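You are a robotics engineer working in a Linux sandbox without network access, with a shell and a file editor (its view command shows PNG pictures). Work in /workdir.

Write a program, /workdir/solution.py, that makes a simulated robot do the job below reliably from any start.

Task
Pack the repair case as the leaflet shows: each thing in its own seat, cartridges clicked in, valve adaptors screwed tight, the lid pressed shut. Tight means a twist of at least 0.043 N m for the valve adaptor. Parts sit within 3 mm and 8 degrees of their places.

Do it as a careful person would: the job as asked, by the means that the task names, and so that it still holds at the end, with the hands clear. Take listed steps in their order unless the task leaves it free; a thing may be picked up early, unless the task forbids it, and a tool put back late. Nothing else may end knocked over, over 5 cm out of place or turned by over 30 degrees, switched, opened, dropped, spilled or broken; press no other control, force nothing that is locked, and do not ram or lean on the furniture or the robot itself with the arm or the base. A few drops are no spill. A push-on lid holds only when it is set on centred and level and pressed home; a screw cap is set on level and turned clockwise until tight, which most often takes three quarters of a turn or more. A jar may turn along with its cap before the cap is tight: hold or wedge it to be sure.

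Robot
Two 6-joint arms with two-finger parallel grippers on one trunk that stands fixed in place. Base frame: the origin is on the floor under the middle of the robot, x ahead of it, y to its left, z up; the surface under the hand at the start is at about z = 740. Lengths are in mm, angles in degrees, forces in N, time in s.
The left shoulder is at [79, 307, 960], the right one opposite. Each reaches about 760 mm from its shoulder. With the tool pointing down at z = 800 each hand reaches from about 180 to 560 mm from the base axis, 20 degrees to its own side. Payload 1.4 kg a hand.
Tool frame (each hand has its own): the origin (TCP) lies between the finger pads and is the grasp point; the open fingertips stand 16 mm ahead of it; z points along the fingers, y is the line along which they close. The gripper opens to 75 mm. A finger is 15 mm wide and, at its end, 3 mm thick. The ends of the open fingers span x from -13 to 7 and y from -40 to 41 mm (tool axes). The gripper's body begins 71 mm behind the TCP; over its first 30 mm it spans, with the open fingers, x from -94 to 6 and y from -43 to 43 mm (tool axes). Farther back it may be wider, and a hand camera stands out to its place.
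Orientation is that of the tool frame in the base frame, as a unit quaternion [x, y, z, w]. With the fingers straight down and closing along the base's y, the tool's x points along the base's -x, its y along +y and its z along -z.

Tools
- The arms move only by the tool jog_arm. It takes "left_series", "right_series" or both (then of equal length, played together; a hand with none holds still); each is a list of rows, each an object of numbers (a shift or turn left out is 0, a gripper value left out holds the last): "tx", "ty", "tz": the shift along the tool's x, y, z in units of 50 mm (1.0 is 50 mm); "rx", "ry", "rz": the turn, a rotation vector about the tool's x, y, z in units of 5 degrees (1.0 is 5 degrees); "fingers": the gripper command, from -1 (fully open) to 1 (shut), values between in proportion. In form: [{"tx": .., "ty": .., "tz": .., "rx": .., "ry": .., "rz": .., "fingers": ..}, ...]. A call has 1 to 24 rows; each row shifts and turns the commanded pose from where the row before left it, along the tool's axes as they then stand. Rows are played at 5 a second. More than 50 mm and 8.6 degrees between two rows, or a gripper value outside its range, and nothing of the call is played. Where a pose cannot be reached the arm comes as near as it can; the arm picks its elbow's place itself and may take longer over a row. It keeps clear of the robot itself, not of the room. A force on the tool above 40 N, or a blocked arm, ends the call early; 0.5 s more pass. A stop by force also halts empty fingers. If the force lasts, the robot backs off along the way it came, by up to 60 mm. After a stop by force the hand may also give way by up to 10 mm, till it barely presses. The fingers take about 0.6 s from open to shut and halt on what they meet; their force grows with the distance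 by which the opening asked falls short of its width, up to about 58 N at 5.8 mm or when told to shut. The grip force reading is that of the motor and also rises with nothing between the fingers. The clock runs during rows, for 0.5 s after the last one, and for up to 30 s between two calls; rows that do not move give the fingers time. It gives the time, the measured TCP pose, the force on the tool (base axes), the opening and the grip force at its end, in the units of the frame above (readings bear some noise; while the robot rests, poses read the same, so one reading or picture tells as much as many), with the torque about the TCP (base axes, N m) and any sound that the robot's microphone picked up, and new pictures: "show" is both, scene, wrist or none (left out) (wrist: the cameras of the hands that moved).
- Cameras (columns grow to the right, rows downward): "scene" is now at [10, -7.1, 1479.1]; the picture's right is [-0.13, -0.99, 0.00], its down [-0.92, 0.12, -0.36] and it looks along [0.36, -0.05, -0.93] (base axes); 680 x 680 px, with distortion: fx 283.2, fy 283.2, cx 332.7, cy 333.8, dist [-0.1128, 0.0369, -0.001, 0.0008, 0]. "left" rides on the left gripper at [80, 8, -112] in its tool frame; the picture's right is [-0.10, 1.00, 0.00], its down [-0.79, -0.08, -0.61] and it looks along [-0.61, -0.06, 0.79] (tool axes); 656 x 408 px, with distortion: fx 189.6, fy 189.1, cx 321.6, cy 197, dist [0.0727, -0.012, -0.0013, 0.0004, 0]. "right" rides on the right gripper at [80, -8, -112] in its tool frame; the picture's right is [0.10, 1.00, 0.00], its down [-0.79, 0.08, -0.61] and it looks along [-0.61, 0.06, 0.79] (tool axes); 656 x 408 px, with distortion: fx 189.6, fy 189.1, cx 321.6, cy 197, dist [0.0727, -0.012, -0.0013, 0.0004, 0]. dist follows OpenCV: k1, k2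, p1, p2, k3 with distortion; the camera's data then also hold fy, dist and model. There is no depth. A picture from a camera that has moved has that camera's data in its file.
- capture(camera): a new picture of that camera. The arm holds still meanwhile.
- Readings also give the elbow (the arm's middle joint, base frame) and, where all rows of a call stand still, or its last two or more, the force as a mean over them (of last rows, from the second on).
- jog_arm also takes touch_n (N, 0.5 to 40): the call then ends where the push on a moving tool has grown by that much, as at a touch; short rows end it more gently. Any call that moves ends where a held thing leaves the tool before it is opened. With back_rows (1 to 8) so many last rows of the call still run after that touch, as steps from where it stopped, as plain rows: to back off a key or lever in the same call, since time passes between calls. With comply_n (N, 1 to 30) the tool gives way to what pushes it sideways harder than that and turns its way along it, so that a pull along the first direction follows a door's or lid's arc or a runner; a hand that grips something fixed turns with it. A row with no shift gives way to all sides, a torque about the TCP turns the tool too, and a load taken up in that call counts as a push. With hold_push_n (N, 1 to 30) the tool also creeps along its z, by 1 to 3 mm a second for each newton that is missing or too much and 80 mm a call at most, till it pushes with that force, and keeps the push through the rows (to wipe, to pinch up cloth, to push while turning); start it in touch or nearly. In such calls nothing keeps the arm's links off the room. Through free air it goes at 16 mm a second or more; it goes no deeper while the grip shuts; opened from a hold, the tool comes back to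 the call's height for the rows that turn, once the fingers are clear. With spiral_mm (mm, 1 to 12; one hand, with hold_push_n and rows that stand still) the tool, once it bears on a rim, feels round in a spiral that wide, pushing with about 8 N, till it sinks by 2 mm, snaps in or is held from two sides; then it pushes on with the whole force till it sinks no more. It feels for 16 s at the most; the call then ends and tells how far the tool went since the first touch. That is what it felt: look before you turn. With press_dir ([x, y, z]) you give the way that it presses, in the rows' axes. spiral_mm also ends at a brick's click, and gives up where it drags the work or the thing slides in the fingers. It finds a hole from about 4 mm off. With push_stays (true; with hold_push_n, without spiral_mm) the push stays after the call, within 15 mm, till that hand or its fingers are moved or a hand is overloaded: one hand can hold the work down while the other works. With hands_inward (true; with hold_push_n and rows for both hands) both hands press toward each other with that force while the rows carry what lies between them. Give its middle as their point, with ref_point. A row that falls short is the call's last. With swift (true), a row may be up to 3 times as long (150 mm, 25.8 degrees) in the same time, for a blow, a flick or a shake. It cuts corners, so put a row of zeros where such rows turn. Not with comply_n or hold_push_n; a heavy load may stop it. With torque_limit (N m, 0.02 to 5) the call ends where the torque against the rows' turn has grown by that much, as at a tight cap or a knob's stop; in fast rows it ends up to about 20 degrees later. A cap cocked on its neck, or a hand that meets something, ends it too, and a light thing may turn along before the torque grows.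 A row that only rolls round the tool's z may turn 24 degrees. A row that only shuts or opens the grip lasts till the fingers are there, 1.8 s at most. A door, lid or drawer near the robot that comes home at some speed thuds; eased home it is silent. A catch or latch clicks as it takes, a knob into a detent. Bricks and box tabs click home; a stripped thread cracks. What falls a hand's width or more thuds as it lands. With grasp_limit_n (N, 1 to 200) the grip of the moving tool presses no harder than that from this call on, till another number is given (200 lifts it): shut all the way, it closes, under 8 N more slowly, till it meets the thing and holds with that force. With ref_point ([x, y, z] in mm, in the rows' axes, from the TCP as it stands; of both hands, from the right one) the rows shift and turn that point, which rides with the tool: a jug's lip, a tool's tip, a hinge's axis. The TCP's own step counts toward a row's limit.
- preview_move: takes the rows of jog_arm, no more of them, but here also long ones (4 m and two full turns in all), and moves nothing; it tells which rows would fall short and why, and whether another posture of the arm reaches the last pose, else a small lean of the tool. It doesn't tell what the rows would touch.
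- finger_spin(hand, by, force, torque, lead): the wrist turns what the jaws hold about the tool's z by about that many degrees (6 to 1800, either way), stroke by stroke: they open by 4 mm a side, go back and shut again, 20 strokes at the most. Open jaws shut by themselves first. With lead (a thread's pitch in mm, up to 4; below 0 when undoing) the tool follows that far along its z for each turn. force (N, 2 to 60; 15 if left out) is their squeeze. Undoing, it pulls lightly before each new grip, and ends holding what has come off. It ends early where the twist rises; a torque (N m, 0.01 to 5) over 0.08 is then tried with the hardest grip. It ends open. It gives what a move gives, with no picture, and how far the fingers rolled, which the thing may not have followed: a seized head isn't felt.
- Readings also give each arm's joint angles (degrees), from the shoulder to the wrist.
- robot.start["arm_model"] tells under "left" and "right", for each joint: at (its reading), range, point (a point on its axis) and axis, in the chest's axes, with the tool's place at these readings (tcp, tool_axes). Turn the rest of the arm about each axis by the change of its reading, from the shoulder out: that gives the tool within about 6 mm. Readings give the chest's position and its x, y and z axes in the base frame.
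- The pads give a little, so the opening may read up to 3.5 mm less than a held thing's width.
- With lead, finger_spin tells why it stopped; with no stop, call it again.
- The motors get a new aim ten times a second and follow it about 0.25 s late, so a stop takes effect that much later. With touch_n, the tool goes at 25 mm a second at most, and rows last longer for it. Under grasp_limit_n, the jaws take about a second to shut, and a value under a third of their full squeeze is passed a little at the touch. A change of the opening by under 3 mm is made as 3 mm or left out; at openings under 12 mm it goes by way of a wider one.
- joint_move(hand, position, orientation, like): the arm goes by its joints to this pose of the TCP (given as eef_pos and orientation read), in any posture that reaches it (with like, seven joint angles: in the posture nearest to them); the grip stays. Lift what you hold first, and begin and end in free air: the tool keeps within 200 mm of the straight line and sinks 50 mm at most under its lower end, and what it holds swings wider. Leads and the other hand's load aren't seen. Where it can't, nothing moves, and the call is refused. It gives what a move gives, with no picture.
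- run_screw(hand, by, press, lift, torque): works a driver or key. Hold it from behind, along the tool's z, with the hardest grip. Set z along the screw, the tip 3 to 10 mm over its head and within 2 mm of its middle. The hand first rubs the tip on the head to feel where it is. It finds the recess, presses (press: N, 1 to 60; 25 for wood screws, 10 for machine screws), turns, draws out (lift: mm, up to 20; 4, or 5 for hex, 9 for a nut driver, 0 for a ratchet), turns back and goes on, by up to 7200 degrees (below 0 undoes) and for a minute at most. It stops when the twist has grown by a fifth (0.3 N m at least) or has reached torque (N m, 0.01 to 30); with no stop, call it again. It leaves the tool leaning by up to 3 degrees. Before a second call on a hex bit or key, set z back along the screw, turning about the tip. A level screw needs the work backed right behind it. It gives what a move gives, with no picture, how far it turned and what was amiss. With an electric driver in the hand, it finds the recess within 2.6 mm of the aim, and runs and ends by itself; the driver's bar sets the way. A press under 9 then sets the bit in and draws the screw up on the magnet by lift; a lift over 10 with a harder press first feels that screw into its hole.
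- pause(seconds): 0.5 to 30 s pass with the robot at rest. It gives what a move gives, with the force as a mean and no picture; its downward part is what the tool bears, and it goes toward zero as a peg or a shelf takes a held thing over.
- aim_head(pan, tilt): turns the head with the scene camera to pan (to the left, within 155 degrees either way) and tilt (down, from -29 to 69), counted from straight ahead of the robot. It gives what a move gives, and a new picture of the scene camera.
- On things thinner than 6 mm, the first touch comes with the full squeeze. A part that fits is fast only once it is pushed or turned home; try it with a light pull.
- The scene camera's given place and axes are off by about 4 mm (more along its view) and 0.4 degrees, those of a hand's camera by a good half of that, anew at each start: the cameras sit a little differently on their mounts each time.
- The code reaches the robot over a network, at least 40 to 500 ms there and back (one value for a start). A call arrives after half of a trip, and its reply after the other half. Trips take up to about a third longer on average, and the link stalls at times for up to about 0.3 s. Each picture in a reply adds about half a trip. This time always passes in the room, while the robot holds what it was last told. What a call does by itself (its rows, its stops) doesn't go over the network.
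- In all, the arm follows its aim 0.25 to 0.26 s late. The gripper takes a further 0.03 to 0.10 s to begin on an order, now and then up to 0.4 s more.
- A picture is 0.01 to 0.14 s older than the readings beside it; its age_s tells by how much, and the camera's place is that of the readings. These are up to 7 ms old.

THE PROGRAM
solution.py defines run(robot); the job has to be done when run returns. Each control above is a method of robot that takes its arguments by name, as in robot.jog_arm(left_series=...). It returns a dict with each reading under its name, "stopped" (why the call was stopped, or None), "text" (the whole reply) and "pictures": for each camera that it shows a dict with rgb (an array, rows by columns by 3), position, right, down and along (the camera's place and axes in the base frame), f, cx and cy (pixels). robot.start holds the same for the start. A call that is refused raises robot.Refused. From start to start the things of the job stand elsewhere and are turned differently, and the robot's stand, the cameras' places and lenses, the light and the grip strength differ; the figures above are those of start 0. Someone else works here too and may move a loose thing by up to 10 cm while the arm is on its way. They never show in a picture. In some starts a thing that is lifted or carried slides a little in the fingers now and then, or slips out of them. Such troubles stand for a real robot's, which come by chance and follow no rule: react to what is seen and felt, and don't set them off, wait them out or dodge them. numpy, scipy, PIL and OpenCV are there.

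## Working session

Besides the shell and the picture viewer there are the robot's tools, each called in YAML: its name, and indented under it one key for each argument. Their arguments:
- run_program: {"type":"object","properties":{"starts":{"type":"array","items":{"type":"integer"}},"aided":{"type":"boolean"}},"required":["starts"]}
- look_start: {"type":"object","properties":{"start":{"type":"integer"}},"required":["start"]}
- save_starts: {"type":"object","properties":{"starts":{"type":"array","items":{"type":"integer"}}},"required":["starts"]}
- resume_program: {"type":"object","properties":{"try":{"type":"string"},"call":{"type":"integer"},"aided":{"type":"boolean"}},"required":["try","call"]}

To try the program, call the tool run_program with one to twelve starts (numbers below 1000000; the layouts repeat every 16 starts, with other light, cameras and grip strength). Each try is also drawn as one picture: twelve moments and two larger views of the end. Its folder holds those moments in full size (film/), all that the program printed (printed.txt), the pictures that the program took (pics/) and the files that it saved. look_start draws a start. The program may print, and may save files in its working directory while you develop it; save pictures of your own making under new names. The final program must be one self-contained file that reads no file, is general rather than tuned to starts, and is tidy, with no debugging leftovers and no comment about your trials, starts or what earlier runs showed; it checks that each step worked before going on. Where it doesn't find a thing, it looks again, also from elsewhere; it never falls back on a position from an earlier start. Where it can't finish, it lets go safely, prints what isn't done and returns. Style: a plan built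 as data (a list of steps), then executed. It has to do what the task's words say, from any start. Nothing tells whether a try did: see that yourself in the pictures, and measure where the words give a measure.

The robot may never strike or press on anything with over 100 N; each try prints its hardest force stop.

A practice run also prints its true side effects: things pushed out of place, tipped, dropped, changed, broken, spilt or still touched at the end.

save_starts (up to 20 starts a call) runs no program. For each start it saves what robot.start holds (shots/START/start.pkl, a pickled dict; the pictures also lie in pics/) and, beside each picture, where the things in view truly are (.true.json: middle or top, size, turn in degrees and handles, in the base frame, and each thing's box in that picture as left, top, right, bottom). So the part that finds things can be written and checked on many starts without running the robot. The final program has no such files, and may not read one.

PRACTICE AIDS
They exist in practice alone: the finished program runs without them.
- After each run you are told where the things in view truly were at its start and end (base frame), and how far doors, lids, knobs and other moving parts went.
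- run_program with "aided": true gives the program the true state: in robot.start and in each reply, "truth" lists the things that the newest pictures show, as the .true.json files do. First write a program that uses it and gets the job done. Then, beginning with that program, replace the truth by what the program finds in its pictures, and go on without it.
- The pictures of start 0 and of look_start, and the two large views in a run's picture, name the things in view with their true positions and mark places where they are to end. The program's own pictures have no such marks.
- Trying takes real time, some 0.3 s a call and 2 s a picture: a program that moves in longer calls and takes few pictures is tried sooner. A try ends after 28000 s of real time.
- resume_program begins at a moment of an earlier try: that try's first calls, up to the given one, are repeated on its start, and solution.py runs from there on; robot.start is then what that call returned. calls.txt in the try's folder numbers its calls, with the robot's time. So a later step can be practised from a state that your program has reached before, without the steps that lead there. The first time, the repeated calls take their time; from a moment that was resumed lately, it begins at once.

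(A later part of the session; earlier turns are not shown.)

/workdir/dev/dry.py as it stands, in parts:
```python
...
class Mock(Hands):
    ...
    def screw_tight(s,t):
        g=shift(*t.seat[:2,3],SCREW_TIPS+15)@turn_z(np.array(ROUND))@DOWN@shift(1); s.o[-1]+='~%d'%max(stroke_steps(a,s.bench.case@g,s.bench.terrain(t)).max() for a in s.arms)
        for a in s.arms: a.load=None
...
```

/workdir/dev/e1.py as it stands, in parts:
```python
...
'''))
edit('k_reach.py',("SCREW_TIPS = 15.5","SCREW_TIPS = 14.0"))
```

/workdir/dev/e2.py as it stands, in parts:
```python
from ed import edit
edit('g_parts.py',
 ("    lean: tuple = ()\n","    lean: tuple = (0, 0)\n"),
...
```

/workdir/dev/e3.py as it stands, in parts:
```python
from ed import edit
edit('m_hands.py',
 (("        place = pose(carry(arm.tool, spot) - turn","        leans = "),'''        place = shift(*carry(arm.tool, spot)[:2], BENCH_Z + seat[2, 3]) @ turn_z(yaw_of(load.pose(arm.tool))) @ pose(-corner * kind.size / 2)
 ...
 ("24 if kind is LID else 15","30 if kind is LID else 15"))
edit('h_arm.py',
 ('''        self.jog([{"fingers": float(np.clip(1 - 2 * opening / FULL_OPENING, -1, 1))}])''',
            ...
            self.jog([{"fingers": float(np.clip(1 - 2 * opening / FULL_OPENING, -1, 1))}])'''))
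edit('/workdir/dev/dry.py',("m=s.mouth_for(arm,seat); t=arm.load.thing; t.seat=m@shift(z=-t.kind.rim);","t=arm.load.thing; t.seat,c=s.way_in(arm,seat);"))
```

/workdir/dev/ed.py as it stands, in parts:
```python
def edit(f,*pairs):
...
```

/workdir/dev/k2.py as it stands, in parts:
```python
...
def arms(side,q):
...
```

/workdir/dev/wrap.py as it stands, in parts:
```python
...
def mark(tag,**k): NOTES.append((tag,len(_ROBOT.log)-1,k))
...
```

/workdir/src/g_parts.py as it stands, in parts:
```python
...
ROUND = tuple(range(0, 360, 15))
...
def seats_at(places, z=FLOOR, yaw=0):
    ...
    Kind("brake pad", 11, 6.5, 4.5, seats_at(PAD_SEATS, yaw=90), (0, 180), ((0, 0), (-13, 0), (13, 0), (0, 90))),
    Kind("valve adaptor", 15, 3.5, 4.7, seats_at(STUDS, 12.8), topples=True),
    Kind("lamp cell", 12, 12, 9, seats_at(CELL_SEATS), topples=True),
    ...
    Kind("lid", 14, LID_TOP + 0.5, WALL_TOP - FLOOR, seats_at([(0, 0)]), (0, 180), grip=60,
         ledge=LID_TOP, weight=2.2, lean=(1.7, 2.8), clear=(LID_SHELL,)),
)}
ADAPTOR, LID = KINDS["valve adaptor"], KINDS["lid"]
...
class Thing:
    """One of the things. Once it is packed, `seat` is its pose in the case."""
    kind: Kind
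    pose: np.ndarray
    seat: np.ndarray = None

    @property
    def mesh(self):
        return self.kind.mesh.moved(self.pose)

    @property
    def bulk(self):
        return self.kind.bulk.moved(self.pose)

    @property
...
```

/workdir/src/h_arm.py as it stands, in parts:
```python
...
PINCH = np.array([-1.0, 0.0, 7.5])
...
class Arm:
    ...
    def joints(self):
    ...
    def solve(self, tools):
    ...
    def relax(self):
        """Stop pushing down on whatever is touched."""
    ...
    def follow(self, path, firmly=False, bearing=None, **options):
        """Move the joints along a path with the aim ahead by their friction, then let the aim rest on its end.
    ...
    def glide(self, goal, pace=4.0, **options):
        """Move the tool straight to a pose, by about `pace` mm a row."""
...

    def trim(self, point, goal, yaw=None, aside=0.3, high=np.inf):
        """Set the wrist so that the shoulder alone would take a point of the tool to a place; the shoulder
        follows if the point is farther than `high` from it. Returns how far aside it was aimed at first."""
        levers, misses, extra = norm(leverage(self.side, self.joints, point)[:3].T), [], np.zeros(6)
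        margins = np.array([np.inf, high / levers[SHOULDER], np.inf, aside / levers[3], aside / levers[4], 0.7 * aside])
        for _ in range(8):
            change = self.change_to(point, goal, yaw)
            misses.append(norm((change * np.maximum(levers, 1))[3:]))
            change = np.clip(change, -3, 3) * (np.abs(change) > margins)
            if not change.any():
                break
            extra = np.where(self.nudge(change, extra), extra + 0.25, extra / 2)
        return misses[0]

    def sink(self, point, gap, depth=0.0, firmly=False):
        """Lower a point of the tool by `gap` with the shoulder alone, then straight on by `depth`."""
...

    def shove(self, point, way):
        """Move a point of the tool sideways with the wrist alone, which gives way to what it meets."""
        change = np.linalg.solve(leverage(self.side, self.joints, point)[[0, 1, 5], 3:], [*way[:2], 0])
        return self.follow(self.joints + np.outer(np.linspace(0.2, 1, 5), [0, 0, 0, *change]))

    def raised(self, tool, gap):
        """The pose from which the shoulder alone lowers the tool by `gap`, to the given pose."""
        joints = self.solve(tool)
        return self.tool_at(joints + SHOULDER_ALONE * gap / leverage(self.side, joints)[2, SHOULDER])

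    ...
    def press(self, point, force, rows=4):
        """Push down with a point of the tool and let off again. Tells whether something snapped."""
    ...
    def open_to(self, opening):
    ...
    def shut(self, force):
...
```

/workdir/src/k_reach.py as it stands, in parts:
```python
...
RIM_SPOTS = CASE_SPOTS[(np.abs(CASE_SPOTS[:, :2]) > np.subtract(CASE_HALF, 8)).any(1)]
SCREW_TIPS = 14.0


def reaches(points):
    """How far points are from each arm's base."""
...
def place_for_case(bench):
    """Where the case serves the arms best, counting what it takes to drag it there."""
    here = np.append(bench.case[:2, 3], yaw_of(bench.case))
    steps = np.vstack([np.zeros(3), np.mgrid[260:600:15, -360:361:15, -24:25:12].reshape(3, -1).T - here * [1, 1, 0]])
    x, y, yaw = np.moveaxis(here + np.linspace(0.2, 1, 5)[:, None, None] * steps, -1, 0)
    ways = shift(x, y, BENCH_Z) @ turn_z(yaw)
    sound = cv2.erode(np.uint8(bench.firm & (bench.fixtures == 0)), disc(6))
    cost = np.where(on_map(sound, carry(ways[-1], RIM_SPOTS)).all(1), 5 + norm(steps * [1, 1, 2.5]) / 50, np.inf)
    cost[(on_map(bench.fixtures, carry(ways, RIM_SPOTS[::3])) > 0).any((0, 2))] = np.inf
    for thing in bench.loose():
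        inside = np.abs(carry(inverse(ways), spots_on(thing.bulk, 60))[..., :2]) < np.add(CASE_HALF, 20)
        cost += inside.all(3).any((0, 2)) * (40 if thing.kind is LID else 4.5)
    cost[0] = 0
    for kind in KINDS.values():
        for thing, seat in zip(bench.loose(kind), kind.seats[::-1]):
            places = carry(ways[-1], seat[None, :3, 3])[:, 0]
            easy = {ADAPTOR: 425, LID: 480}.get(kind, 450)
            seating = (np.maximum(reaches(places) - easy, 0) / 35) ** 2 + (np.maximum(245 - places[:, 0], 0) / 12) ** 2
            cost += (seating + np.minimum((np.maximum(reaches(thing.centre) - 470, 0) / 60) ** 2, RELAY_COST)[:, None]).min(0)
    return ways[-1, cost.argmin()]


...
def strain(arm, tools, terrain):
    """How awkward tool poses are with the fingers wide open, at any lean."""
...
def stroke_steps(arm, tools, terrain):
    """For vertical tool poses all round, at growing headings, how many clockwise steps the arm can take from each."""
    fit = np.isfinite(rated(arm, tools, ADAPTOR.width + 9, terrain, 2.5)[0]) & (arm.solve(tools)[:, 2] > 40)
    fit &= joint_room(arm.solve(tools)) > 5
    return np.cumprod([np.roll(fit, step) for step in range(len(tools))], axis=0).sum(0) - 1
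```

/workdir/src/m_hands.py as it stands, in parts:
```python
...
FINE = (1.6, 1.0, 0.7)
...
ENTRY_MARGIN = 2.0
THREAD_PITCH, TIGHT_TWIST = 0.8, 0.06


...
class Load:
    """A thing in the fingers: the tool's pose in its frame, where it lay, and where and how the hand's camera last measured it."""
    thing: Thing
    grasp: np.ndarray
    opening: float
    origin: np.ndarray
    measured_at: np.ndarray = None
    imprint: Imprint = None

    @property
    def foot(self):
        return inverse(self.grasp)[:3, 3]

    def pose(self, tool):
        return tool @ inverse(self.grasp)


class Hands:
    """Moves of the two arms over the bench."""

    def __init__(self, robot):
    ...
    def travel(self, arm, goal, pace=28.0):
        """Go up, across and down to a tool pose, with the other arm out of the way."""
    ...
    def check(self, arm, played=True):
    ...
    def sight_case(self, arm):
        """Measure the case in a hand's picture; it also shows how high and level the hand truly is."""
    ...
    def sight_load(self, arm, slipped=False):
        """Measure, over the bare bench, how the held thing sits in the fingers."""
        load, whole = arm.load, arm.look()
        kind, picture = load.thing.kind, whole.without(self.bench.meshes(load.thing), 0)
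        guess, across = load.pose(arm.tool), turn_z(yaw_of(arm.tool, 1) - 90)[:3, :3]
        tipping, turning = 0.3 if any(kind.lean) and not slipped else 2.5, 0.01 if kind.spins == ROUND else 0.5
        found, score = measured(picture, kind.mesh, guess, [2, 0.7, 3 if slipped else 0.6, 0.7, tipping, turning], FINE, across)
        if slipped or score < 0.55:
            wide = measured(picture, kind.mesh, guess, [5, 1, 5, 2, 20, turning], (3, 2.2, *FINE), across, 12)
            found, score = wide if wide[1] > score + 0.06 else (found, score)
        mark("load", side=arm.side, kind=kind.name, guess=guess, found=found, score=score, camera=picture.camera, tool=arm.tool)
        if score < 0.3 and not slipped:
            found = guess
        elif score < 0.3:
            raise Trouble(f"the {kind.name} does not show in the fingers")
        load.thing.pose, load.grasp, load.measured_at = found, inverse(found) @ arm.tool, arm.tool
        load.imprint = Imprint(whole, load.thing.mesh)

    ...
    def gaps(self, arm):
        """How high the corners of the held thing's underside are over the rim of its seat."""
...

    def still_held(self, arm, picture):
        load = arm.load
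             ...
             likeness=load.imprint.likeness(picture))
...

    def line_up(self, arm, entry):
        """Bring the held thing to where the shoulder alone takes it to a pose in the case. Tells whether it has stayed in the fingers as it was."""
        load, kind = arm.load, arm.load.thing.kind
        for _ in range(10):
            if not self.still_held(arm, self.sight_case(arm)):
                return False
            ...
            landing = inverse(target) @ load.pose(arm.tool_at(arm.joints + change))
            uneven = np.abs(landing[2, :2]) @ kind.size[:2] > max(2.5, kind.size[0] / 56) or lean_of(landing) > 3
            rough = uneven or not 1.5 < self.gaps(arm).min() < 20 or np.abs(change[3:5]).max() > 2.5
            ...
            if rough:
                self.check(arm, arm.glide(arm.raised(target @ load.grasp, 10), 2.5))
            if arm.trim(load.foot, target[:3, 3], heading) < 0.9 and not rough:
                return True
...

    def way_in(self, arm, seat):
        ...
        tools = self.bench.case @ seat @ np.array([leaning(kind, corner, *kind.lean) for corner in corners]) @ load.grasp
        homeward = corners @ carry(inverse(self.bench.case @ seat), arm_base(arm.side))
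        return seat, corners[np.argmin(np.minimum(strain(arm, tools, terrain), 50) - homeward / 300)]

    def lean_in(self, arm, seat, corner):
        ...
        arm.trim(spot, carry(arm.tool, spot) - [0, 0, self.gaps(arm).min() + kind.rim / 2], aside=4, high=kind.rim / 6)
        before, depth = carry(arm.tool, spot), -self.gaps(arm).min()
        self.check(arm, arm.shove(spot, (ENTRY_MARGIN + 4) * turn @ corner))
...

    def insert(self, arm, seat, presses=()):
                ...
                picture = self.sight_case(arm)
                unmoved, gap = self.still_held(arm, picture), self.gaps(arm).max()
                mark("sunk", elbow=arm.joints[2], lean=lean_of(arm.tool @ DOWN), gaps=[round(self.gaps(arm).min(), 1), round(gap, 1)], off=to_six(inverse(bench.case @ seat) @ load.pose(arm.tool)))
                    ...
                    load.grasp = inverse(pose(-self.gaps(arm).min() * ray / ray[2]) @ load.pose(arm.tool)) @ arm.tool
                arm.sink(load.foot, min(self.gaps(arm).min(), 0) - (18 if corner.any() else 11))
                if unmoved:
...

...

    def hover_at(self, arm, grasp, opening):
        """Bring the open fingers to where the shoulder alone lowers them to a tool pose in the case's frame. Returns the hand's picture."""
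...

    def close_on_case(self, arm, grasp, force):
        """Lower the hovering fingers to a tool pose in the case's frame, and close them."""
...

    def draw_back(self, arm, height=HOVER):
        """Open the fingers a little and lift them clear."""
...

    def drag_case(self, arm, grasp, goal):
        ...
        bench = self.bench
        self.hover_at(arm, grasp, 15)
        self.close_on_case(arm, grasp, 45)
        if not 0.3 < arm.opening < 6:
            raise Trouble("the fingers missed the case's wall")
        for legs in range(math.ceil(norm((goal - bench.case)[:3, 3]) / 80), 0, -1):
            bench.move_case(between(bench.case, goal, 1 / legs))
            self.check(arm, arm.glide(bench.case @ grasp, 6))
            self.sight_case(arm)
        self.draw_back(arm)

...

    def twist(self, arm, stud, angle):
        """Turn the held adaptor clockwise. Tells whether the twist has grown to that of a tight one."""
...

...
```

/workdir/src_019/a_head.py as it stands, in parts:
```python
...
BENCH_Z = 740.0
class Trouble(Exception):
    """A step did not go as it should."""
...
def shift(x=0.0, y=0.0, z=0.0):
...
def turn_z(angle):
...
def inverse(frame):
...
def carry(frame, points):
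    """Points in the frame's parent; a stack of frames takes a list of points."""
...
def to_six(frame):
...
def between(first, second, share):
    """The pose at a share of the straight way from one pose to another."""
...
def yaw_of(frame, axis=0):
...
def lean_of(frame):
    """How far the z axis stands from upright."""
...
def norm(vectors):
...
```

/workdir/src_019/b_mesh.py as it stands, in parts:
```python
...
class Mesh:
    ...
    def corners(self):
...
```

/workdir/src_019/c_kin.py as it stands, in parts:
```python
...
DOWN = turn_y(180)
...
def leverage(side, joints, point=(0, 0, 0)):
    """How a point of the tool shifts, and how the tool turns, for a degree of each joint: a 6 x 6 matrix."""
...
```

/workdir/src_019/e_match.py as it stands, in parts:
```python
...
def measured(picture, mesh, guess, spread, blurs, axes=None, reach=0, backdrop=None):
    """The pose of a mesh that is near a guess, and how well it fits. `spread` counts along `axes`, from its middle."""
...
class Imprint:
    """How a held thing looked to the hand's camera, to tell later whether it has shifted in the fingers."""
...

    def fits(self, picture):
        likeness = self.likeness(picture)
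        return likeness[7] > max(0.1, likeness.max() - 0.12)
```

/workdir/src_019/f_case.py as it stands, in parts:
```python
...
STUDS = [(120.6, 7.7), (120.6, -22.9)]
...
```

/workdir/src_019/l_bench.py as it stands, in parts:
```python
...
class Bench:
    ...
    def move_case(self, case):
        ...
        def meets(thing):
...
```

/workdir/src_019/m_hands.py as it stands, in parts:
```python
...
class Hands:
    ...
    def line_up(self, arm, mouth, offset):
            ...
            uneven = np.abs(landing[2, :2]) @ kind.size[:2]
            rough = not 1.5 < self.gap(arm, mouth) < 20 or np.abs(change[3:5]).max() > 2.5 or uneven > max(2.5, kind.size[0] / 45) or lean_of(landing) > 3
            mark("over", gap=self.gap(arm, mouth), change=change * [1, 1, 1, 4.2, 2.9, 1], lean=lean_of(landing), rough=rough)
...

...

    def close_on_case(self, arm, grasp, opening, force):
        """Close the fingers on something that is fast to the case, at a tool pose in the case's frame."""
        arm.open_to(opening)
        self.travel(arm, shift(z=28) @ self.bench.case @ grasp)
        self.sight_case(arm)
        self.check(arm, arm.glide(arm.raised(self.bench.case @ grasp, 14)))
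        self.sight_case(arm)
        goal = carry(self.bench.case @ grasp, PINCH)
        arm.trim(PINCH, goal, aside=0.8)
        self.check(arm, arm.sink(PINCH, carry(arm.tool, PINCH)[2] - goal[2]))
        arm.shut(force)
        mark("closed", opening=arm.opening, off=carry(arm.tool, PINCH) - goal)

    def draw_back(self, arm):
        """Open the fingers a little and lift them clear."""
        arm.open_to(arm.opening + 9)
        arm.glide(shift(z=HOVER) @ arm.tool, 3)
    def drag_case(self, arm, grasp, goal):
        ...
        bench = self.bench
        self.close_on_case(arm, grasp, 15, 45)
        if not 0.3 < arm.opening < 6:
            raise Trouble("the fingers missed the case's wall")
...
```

```bash
cd /workdir/dev && cat > e4.py <<'E'
from ed import edit
edit('e_match.py',
 ('''    def fits(self, picture):
        likeness = self.likeness(picture)
        return likeness[7] > max(0.1, likeness.max() - 0.12)''','''    def fits(self, picture, leeway):
        likeness = self.likeness(picture)
        return likeness[7 - leeway:8 + leeway].max() > max(0.1, likeness.max() - 0.12)'''))
edit('h_arm.py',
 ("aside=0.3, high=np.inf","aside=0.4, high=np.inf"),("        for _ in range(8):\n            change = self.change_to","        for _ in range(6):\n            change = self.change_to"),
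 ("0.7 * aside])","0.25 * aside + 0.1])"),
 (("    def shove(self","    def raised"),'''    def wrist_turns(self, joints, point, way):
        """The turns of the wrist alone that move a point of the tool sideways, and how far it rises with them."""
        slope = leverage(self.side, joints, point)[:, 3:]
        turns = np.linalg.solve(slope[[0, 1, 5]], [*way[:2], 0])
        return np.array([0, 0, 0, *turns]), slope[2] @ turns

    def shove(self, point, way):
        """Move a point of the tool sideways with the wrist alone, which gives way to what it meets."""
        return self.follow(self.joints + np.outer(np.linspace(0.2, 1, 5), self.wrist_turns(self.joints, point, way)[0]))

'''))
edit('k_reach.py',
 ('''            easy = {ADAPTOR: 425, LID: 480}.get(kind, 450)
            seating = (np.maximum(reaches(places) - easy, 0) / 35) ** 2''','''            easy, leeway = {ADAPTOR: (450, 14), LID: (480, 35)}.get(kind, (450, 35))
            seating = (np.maximum(reaches(places) - easy, 0) / leeway) ** 2'''),
 ("[:, 2] > 40)","[:, 2] > 32)"),("SCREW_TIPS = 14.0\n",""))
edit('g_parts.py',("lean=(1.7, 2.8)","lean=(2.2, 3.5)"),("seats_at(STUDS, 12.8), topples=True","seats_at(STUDS, 13), topples=True"),("15, 3.5, 4.7,","15, 3.5, 4.5,"))
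edit('m_hands.py',
 ("THREAD_PITCH, TIGHT_TWIST = 0.8, 0.06\n","CASE_FRICTION = 2.4\nTHREAD_PITCH, TIGHT_TWIST, FEWEST_TURNS, MOST_TURNS = 0.8, 0.06, 2.5, 11\n"),
 ("    measured_at: np.ndarray = None\n","    measured_at: np.ndarray = None\n    measured_grasp: np.ndarray = None\n"),
 ("        load.imprint = Imprint(whole, load.thing.mesh)","        load.measured_grasp, load.imprint = load.grasp, Imprint(whole, load.thing.mesh)"),
 (("    def still_held","    def line_up"),'''    def still_held(self, arm, picture, leeway):
        """Whether the held thing sits in the fingers as it was measured. The lid sags in them, so its handle is measured anew."""
        load = arm.load
        mark("held", side=arm.side, kind=load.thing.kind.name, found=load.pose(arm.tool), camera=picture.camera, case=self.bench.case,
             likeness=load.imprint.likeness(picture))
        if load.thing.kind is not LID:
            return load.imprint.fits(picture, leeway)
        guess = arm.tool @ inverse(load.measured_grasp)
        found, score = measured(picture, LID.mesh, guess, [2, 0.05, 3.5, 0.02, 1.2, 0.02], (2.5, *FINE), guess[:3, :3])
        mark("lid", score=score * 100, change=to_six(inverse(guess) @ found)[[0, 2, 4]])
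        load.grasp = inverse(found) @ arm.tool
        return score > 0.6

'''),
 ('''        load, kind = arm.load, arm.load.thing.kind
        for _ in range(10):
            if not self.still_held(arm, self.sight_case(arm)):''','''        load, kind, leans = arm.load, arm.load.thing.kind, any(arm.load.thing.kind.lean)
        for _ in range(8):
            if not self.still_held(arm, self.sight_case(arm), int(leans)):'''),
 ("            if arm.trim(load.foot, target[:3, 3], heading) < 0.9 and not rough:","            elif arm.trim(load.foot, target[:3, 3], heading, 0.7 if leans else 0.4) < (2.5 if leans else 1.2):"),
 ("max(2.5, kind.size[0] / 56) or lean_of(landing) > 3","max(2.5, kind.size[0] / 45) or lean_of(landing) > 3"),
 (("        homeward = corners","        before, depth"),'''        turn, joints = (self.bench.case @ seat)[:3, :3], arm.solve(tools)
        rises = [arm.wrist_turns(angles, load.spot(corner), turn @ corner)[1] for angles, corner in zip(joints, corners)]
        trembling = (np.maximum(60 - joints[:, 2], 0) / 12) ** 2
        return seat, corners[np.argmin(np.minimum(strain(arm, tools, terrain), 50) + trembling + 6 * np.abs(np.add(rises, 0.1)))]

    def lean_in(self, arm, seat, corner):
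        """Dip the held thing's low corner into its seat, shove it against the two walls there, and lay the thing down from there."""
        load, kind = arm.load, arm.load.thing.kind
        spot, turn = load.spot(corner), (self.bench.case @ seat)[:3, :3]
        rise = arm.wrist_turns(arm.joints, spot, (ENTRY_MARGIN + 0.5) * turn @ corner)[1]
        dip = np.clip(kind.rim / 2 + rise, 0.4 * kind.rim, 0.75 * kind.rim)
        self.check(arm, arm.sink(spot, self.gaps(arm).min() + dip))
        arm.trim(spot, carry(arm.tool, spot) - [0, 0, self.gaps(arm).min() + dip], aside=4, high=kind.rim / 5, tries=3)
'''),
 ('''    def pose(self, tool):
        return tool @ inverse(self.grasp)
''','''    def pose(self, tool):
        return tool @ inverse(self.grasp)

    def spot(self, corner):
        """A corner of its underside, in the tool's frame."""
        return carry(inverse(self.grasp), corner * self.thing.kind.size / 2)
'''),
 (("                unmoved, gap = self.still_held","                arm.sink(load.foot, min("),'''                unmoved, gaps = self.still_held(arm, picture, 1), self.gaps(arm)
                mark("sunk", elbow=arm.joints[2], lean=lean_of(arm.tool @ DOWN), gaps=[gaps.min(), gaps.max()], off=to_six(inverse(bench.case @ seat) @ load.pose(arm.tool)))
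                entered = gaps.mean() < -2 if kind is LID else gaps.max() < -0.55 * kind.rim and (unmoved or kind.grip > 20)
                if entered and (not presses or any(arm.press(PINCH, force) for force in presses)):
                    load.thing.seat = seat
                    return
                if unmoved and abs(gaps.min()) < 2.5 and not corner.any():
                    ray = load.thing.centre - picture.camera[:3, 3]
                    load.grasp = inverse(pose(-gaps.min() * ray / ray[2]) @ load.pose(arm.tool)) @ arm.tool
'''),
 (("    def hover_at","    def draw_back"),'''    def close_on_case(self, arm, grasp, opening, force):
        """Close the fingers on something that is fast to the case, at a tool pose in the case's frame."""
        arm.open_to(opening)
        self.travel(arm, shift(z=24) @ self.bench.case @ grasp, 34)
        for _ in range(3):
            self.sight_case(arm)
            goal = carry(self.bench.case @ grasp, PINCH)
            if norm((carry(arm.tool, PINCH) - goal)[:2]) < 4.5:
                break
            self.check(arm, arm.glide(shift(z=22) @ self.bench.case @ grasp))
        self.check(arm, arm.glide(self.bench.case @ grasp, 3))
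        arm.trim(PINCH, goal, aside=2.2, high=1.8, tries=3)
        arm.shut(force)
        mark("closed", opening=arm.opening, off=carry(arm.tool, PINCH) - goal)

'''),
 (("        self.hover_at(arm, grasp, 15)","        if not 0.3 <"),"        self.close_on_case(arm, grasp, 15, 45)\n"),
 ('''            bench.move_case(between(bench.case, goal, 1 / legs))
            self.check(arm, arm.glide(bench.case @ grasp, 6))
''','''            end = between(bench.case, goal, 1 / legs)
            way = (end - bench.case)[:3, 3]
            self.check(arm, arm.glide(end @ grasp, 6, bearing=(inverse(grasp)[:3, 3], CASE_FRICTION * way / (norm(way) + 3))))
            heading = turn_z(yaw_of(arm.tool @ inverse(grasp)))
            bench.move_case(shift(*carry(arm.tool, PINCH)[:2], BENCH_Z) @ heading @ shift(*-carry(grasp, PINCH)[:2]))
            mark("dragged", short=to_six(inverse(bench.case) @ end)[[0, 1, 5]])
'''),
 (("    def twist(self",None),'''    def twist(self, arm, thing, angle):
        """Turn the held adaptor clockwise. Tells whether the twist has grown to that of a tight one."""
        spot, before = carry(inverse(arm.tool), thing.pose[:3, 3]) * [1, 0, 1], yaw_of(arm.tool)
        axis, angles = pose(carry(arm.tool, spot)), np.linspace(0, angle, 1 + math.ceil(angle / 6))[1:]
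        tools = shift(z=-THREAD_PITCH * angles / 360) @ axis @ turn_z(-angles) @ inverse(axis) @ arm.tool
        played = arm.follow(arm.solve(tools), bearing=(spot, [0, 0, -1.5]), torque_limit=TIGHT_TWIST)
        thing.turns += ((before - yaw_of(arm.tool) + 30) % 360 - 30) / 360
        mark("twist", turns=thing.turns, stopped=str(arm.reply["stopped"])[:45], tips=arm.tip_height, moment=arm.reply[arm.side + "_moment"][2] * 100)
        return not played and "torque grew" in str(arm.reply["stopped"])

    def screw_tight(self, thing):
        """Turn an adaptor on its stud, stroke by stroke, till its twist has grown at two strokes running."""
        spins, stops = turn_z(np.array(ROUND)), 0
        while stops < 2:
            terrain, holder = self.bench.terrain(thing), next((arm for arm in self.arms if arm.load), None)
            if holder:
                axis = pose(thing.centre)
                arm, holder.load = holder, None
                arm.relax()
                steps = stroke_steps(arm, axis @ spins @ inverse(axis) @ arm.tool, terrain)[0]
            else:
                tips = ADAPTOR.tips + 1 - THREAD_PITCH * min(thing.turns, 4)
                grasps = thing.seat @ shift(z=tips + 15) @ spins @ DOWN @ shift(-PINCH[0])
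                runs = np.array([stroke_steps(arm, self.bench.case @ grasps, terrain) for arm in self.arms])
                which, start = np.unravel_index(runs.argmax(), runs.shape)
                arm, steps = self.arms[which], runs.max()
                if steps < 2:
                    raise Trouble("no hand has room to turn the valve adaptor")
                self.close_on_case(arm, grasps[start], ADAPTOR.width + 9, 25)
            if not 0.7 * ADAPTOR.width < arm.opening < ADAPTOR.width + 2:
                raise Trouble("the fingers missed the valve adaptor on its stud")
            stops = (stops + 1) * (steps > 0 and self.twist(arm, thing, steps * ROUND[1]))
            self.draw_back(arm, 14)
            if thing.turns > MOST_TURNS:
                raise Trouble("the valve adaptor does not get tight")
        if thing.turns < FEWEST_TURNS:
            raise Trouble("the valve adaptor jams on its stud")
        return arm


'''))
edit('h_arm.py',("aside=0.4, high=np.inf","aside=0.4, high=np.inf, tries=6"),("        for _ in range(6):\n            change = self.change_to","        for _ in range(tries):\n            change = self.change_to"))
edit('g_parts.py',('''Once it is packed, `seat` is its pose in the case."""''','''Once it is packed, `seat` is its pose in the case; `turns` counts how far it has been screwed on."""'''),
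 ("    seat: np.ndarray = None\n","    seat: np.ndarray = None\n    turns: float = 0.0\n"))
edit('/workdir/dev/dry.py',("SCREW_TIPS+15","30"))
E
python3 e4.py && cd .. && ./build.sh dev/yrun.py && cd dev && timeout 560 python3 dry.py 0 2 4 5 6 7 9 10 15 | cut -c1-520
```

```text
2399 solution.py
0 20s n=28 gre:l30> gre:l38/57 yel:l0> yel:r15 blu:l0> blu:r15 car:r0 car:r8 key:l23> key:r0 tin:r0 tap:l38 pad:r0 pad:l0> pad:r0 ada:r0> ada:r45> ada:r0~15 ada:r15> ada:r30> ada:r0~15 cel:r0 cel:r30 hea:r0 cha:l0> cha:r0 pot:r0 PULLlid[ 622. -620.]r0/35[-100.   84.] lid:r23
2 28s n=27 tap:l0> hea:l0> DRAGl0[-16.  97. -12.] gre:l30 PULLyel[792. 212.]l60/41[-122.  -44.] PULLyel[670. 167.]l32/35[-85.  31.] yel:l8 blu:l0/59 car:r0> car:r15 car:r38> car:r8 key:l23 tin:l0 tap:l0 pad:l0 pad:l0 ada:r45> ada:r0~15 ada:r0> ada:r30> ada:r0~15 cel:l30 PULLcel[819. 334.]l76/34[-130.    0.] cel:l38> cel:r0 hea:l0 cha:l0 pot:l45> pot:r0 lid:r15
4 42s n=30 cel:l0> cha:l0> hea:l0> tin:l0> key:l0> pad:l15> pad:l30> blu:r53> PULLyel[590. 301.]l0/61[-100.  -84.] PULLyel[490. 218.]r44/42[-100.  -84.] yel:r23> DRAGr0[-149.  195.    0.] gre:l15 yel:r23/56 blu:r15/59 car:r0> car:r38/49 car:r8> car:l45 key:l0 tin:l0/58 tap:l38 pad:l15 pad:l30 ada:r0> ada:l45> ada:l0~15 PULLada[ 533. -391.]r0/78[-122.  -44.] !!screw on valve adaptor 2: the valve adaptor is out of reach!! cel:l0 cel:l0 hea:l0 cha:l0 PULLpot[794. 317.]l64/41[-130.    0.] pot:l38 PULLlid[ 647. -410.]r0
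5 27s n=27 pot:r0> cha:l0> hea:l0> blu:l0> key:l23> ada:r45> DRAGr0[-65. 122. -12.] gre:l30 yel:l8> yel:l0 blu:l0 car:r8/59 car:r0/60 key:l0 tin:l0 tap:l0 pad:l0 pad:l53> pad:r0 ada:r0~15 ada:r30> ada:r0~14 cel:l30/61 cel:l23/55 hea:l0/62 cha:l0 pot:r0 lid:r30
6 29s n=28 key:l0> tin:l0> cha:l0> pot:l0> pad:l15> DRAGl0[-31. 193.   0.] gre:l23 yel:l0 blu:l0 car:r0> car:l0 car:r0> car:l0 key:l0 tin:l0 tap:l0 pad:l0 pad:l0 ada:r30> ada:l0~15 ada:r30> ada:l0~14 cel:l30 cel:l38 hea:l0 cha:l0 pot:l0 lid:r23> lid:l23
7 20s n=17 gre:l0 yel:l0 blu:l0 lid:r0> PULLcar[ 209. -265.]r0/148[122. -44.] car:r0/54 !!click in cartridge 2: the cartridge is out of reach!! key:l0 tin:l0 tap:l0 pad:l0 pad:l30 ada:r45> ada:r0~15 !!screw on valve adaptor 2: the valve adaptor does not show!! cel:r0 cel:l0 hea:l0 PULLcha[175.   9.]r40/104[100. -84.] !!stand in chalk: the chalk is out of reach!! PULLpot[177. 391.]l40/133[ 85. -31.] pot:l0 lid:r8
9 18s n=26 PULLgre[697. 140.]l40/43[-65. 113.] gre:l23> gre:r23 yel:l0> yel:r23 blu:l0> blu:r30 car:r0 car:r0 key:r0 tin:r0 tap:l23 pad:r8 pad:l38> pad:r0 ada:r38> ada:r0~15 ada:r0> ada:r30> ada:r0~15 cel:r0 cel:l0> cel:r0 hea:r23 cha:r23 pot:r0 lid:r30
10 18s n=24 hea:r0> ada:r30> DRAGl0[ -9.  -0. -12.] gre:l0> gre:l0 yel:l0 blu:l0/60 car:r0 car:r8> car:r0 key:l0 tin:l0 PULLtap[204. 382.]l0/146[122. -44.] tap:l0 pad:l0 PULLpad[185. 284.]l44/134[100.  84.] pad:l0/61 ada:r0~15 ada:r23> ada:r0~15 cel:l0> cel:r0 cel:l38 hea:r0 cha:l0/58 pot:l0 lid:r0
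15 23s n=27 cha:l0> hea:r0> ada:r30> DRAGr0[-79. -27.  24.] gre:l38> gre:r23 yel:l38/61 blu:l15> blu:r23 car:r0 !!click in cartridge 2: the cartridge is out of reach!! key:r0 tin:l0> tin:r0 tap:r30 pad:l23 pad:r38> pad:r0 ada:l0~15 ada:r38> ada:r0~15 cel:l0 cel:l38> cel:l0 hea:r0 cha:l0 pot:l0 lid:r45> lid:r0
```

```bash
cd /workdir; ls; wc -l src/*
```

```text
build.sh
dev
pics
runs
shots
solution.py
src
src_019
start0
truths.txt
v
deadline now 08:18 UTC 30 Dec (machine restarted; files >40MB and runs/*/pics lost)
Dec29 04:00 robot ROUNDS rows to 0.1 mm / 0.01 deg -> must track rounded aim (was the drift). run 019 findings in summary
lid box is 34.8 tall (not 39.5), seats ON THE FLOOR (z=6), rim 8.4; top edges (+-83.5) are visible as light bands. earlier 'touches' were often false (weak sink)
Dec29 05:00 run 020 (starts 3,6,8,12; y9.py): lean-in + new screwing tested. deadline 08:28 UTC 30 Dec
   101 src/a_head.py
    84 src/b_mesh.py
    66 src/c_kin.py
   149 src/d_cam.py
   135 src/e_match.py
    84 src/f_case.py
   159 src/g_parts.py
   165 src/g_search.py
   237 src/h_arm.py
    75 src/i_room.py
    61 src/j_calibrate.py
   112 src/k_grasp.py
   120 src/k_reach.py
   109 src/l_bench.py
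   499 src/m_hands.py
   200 src/n_plan.py
  2356 total
```

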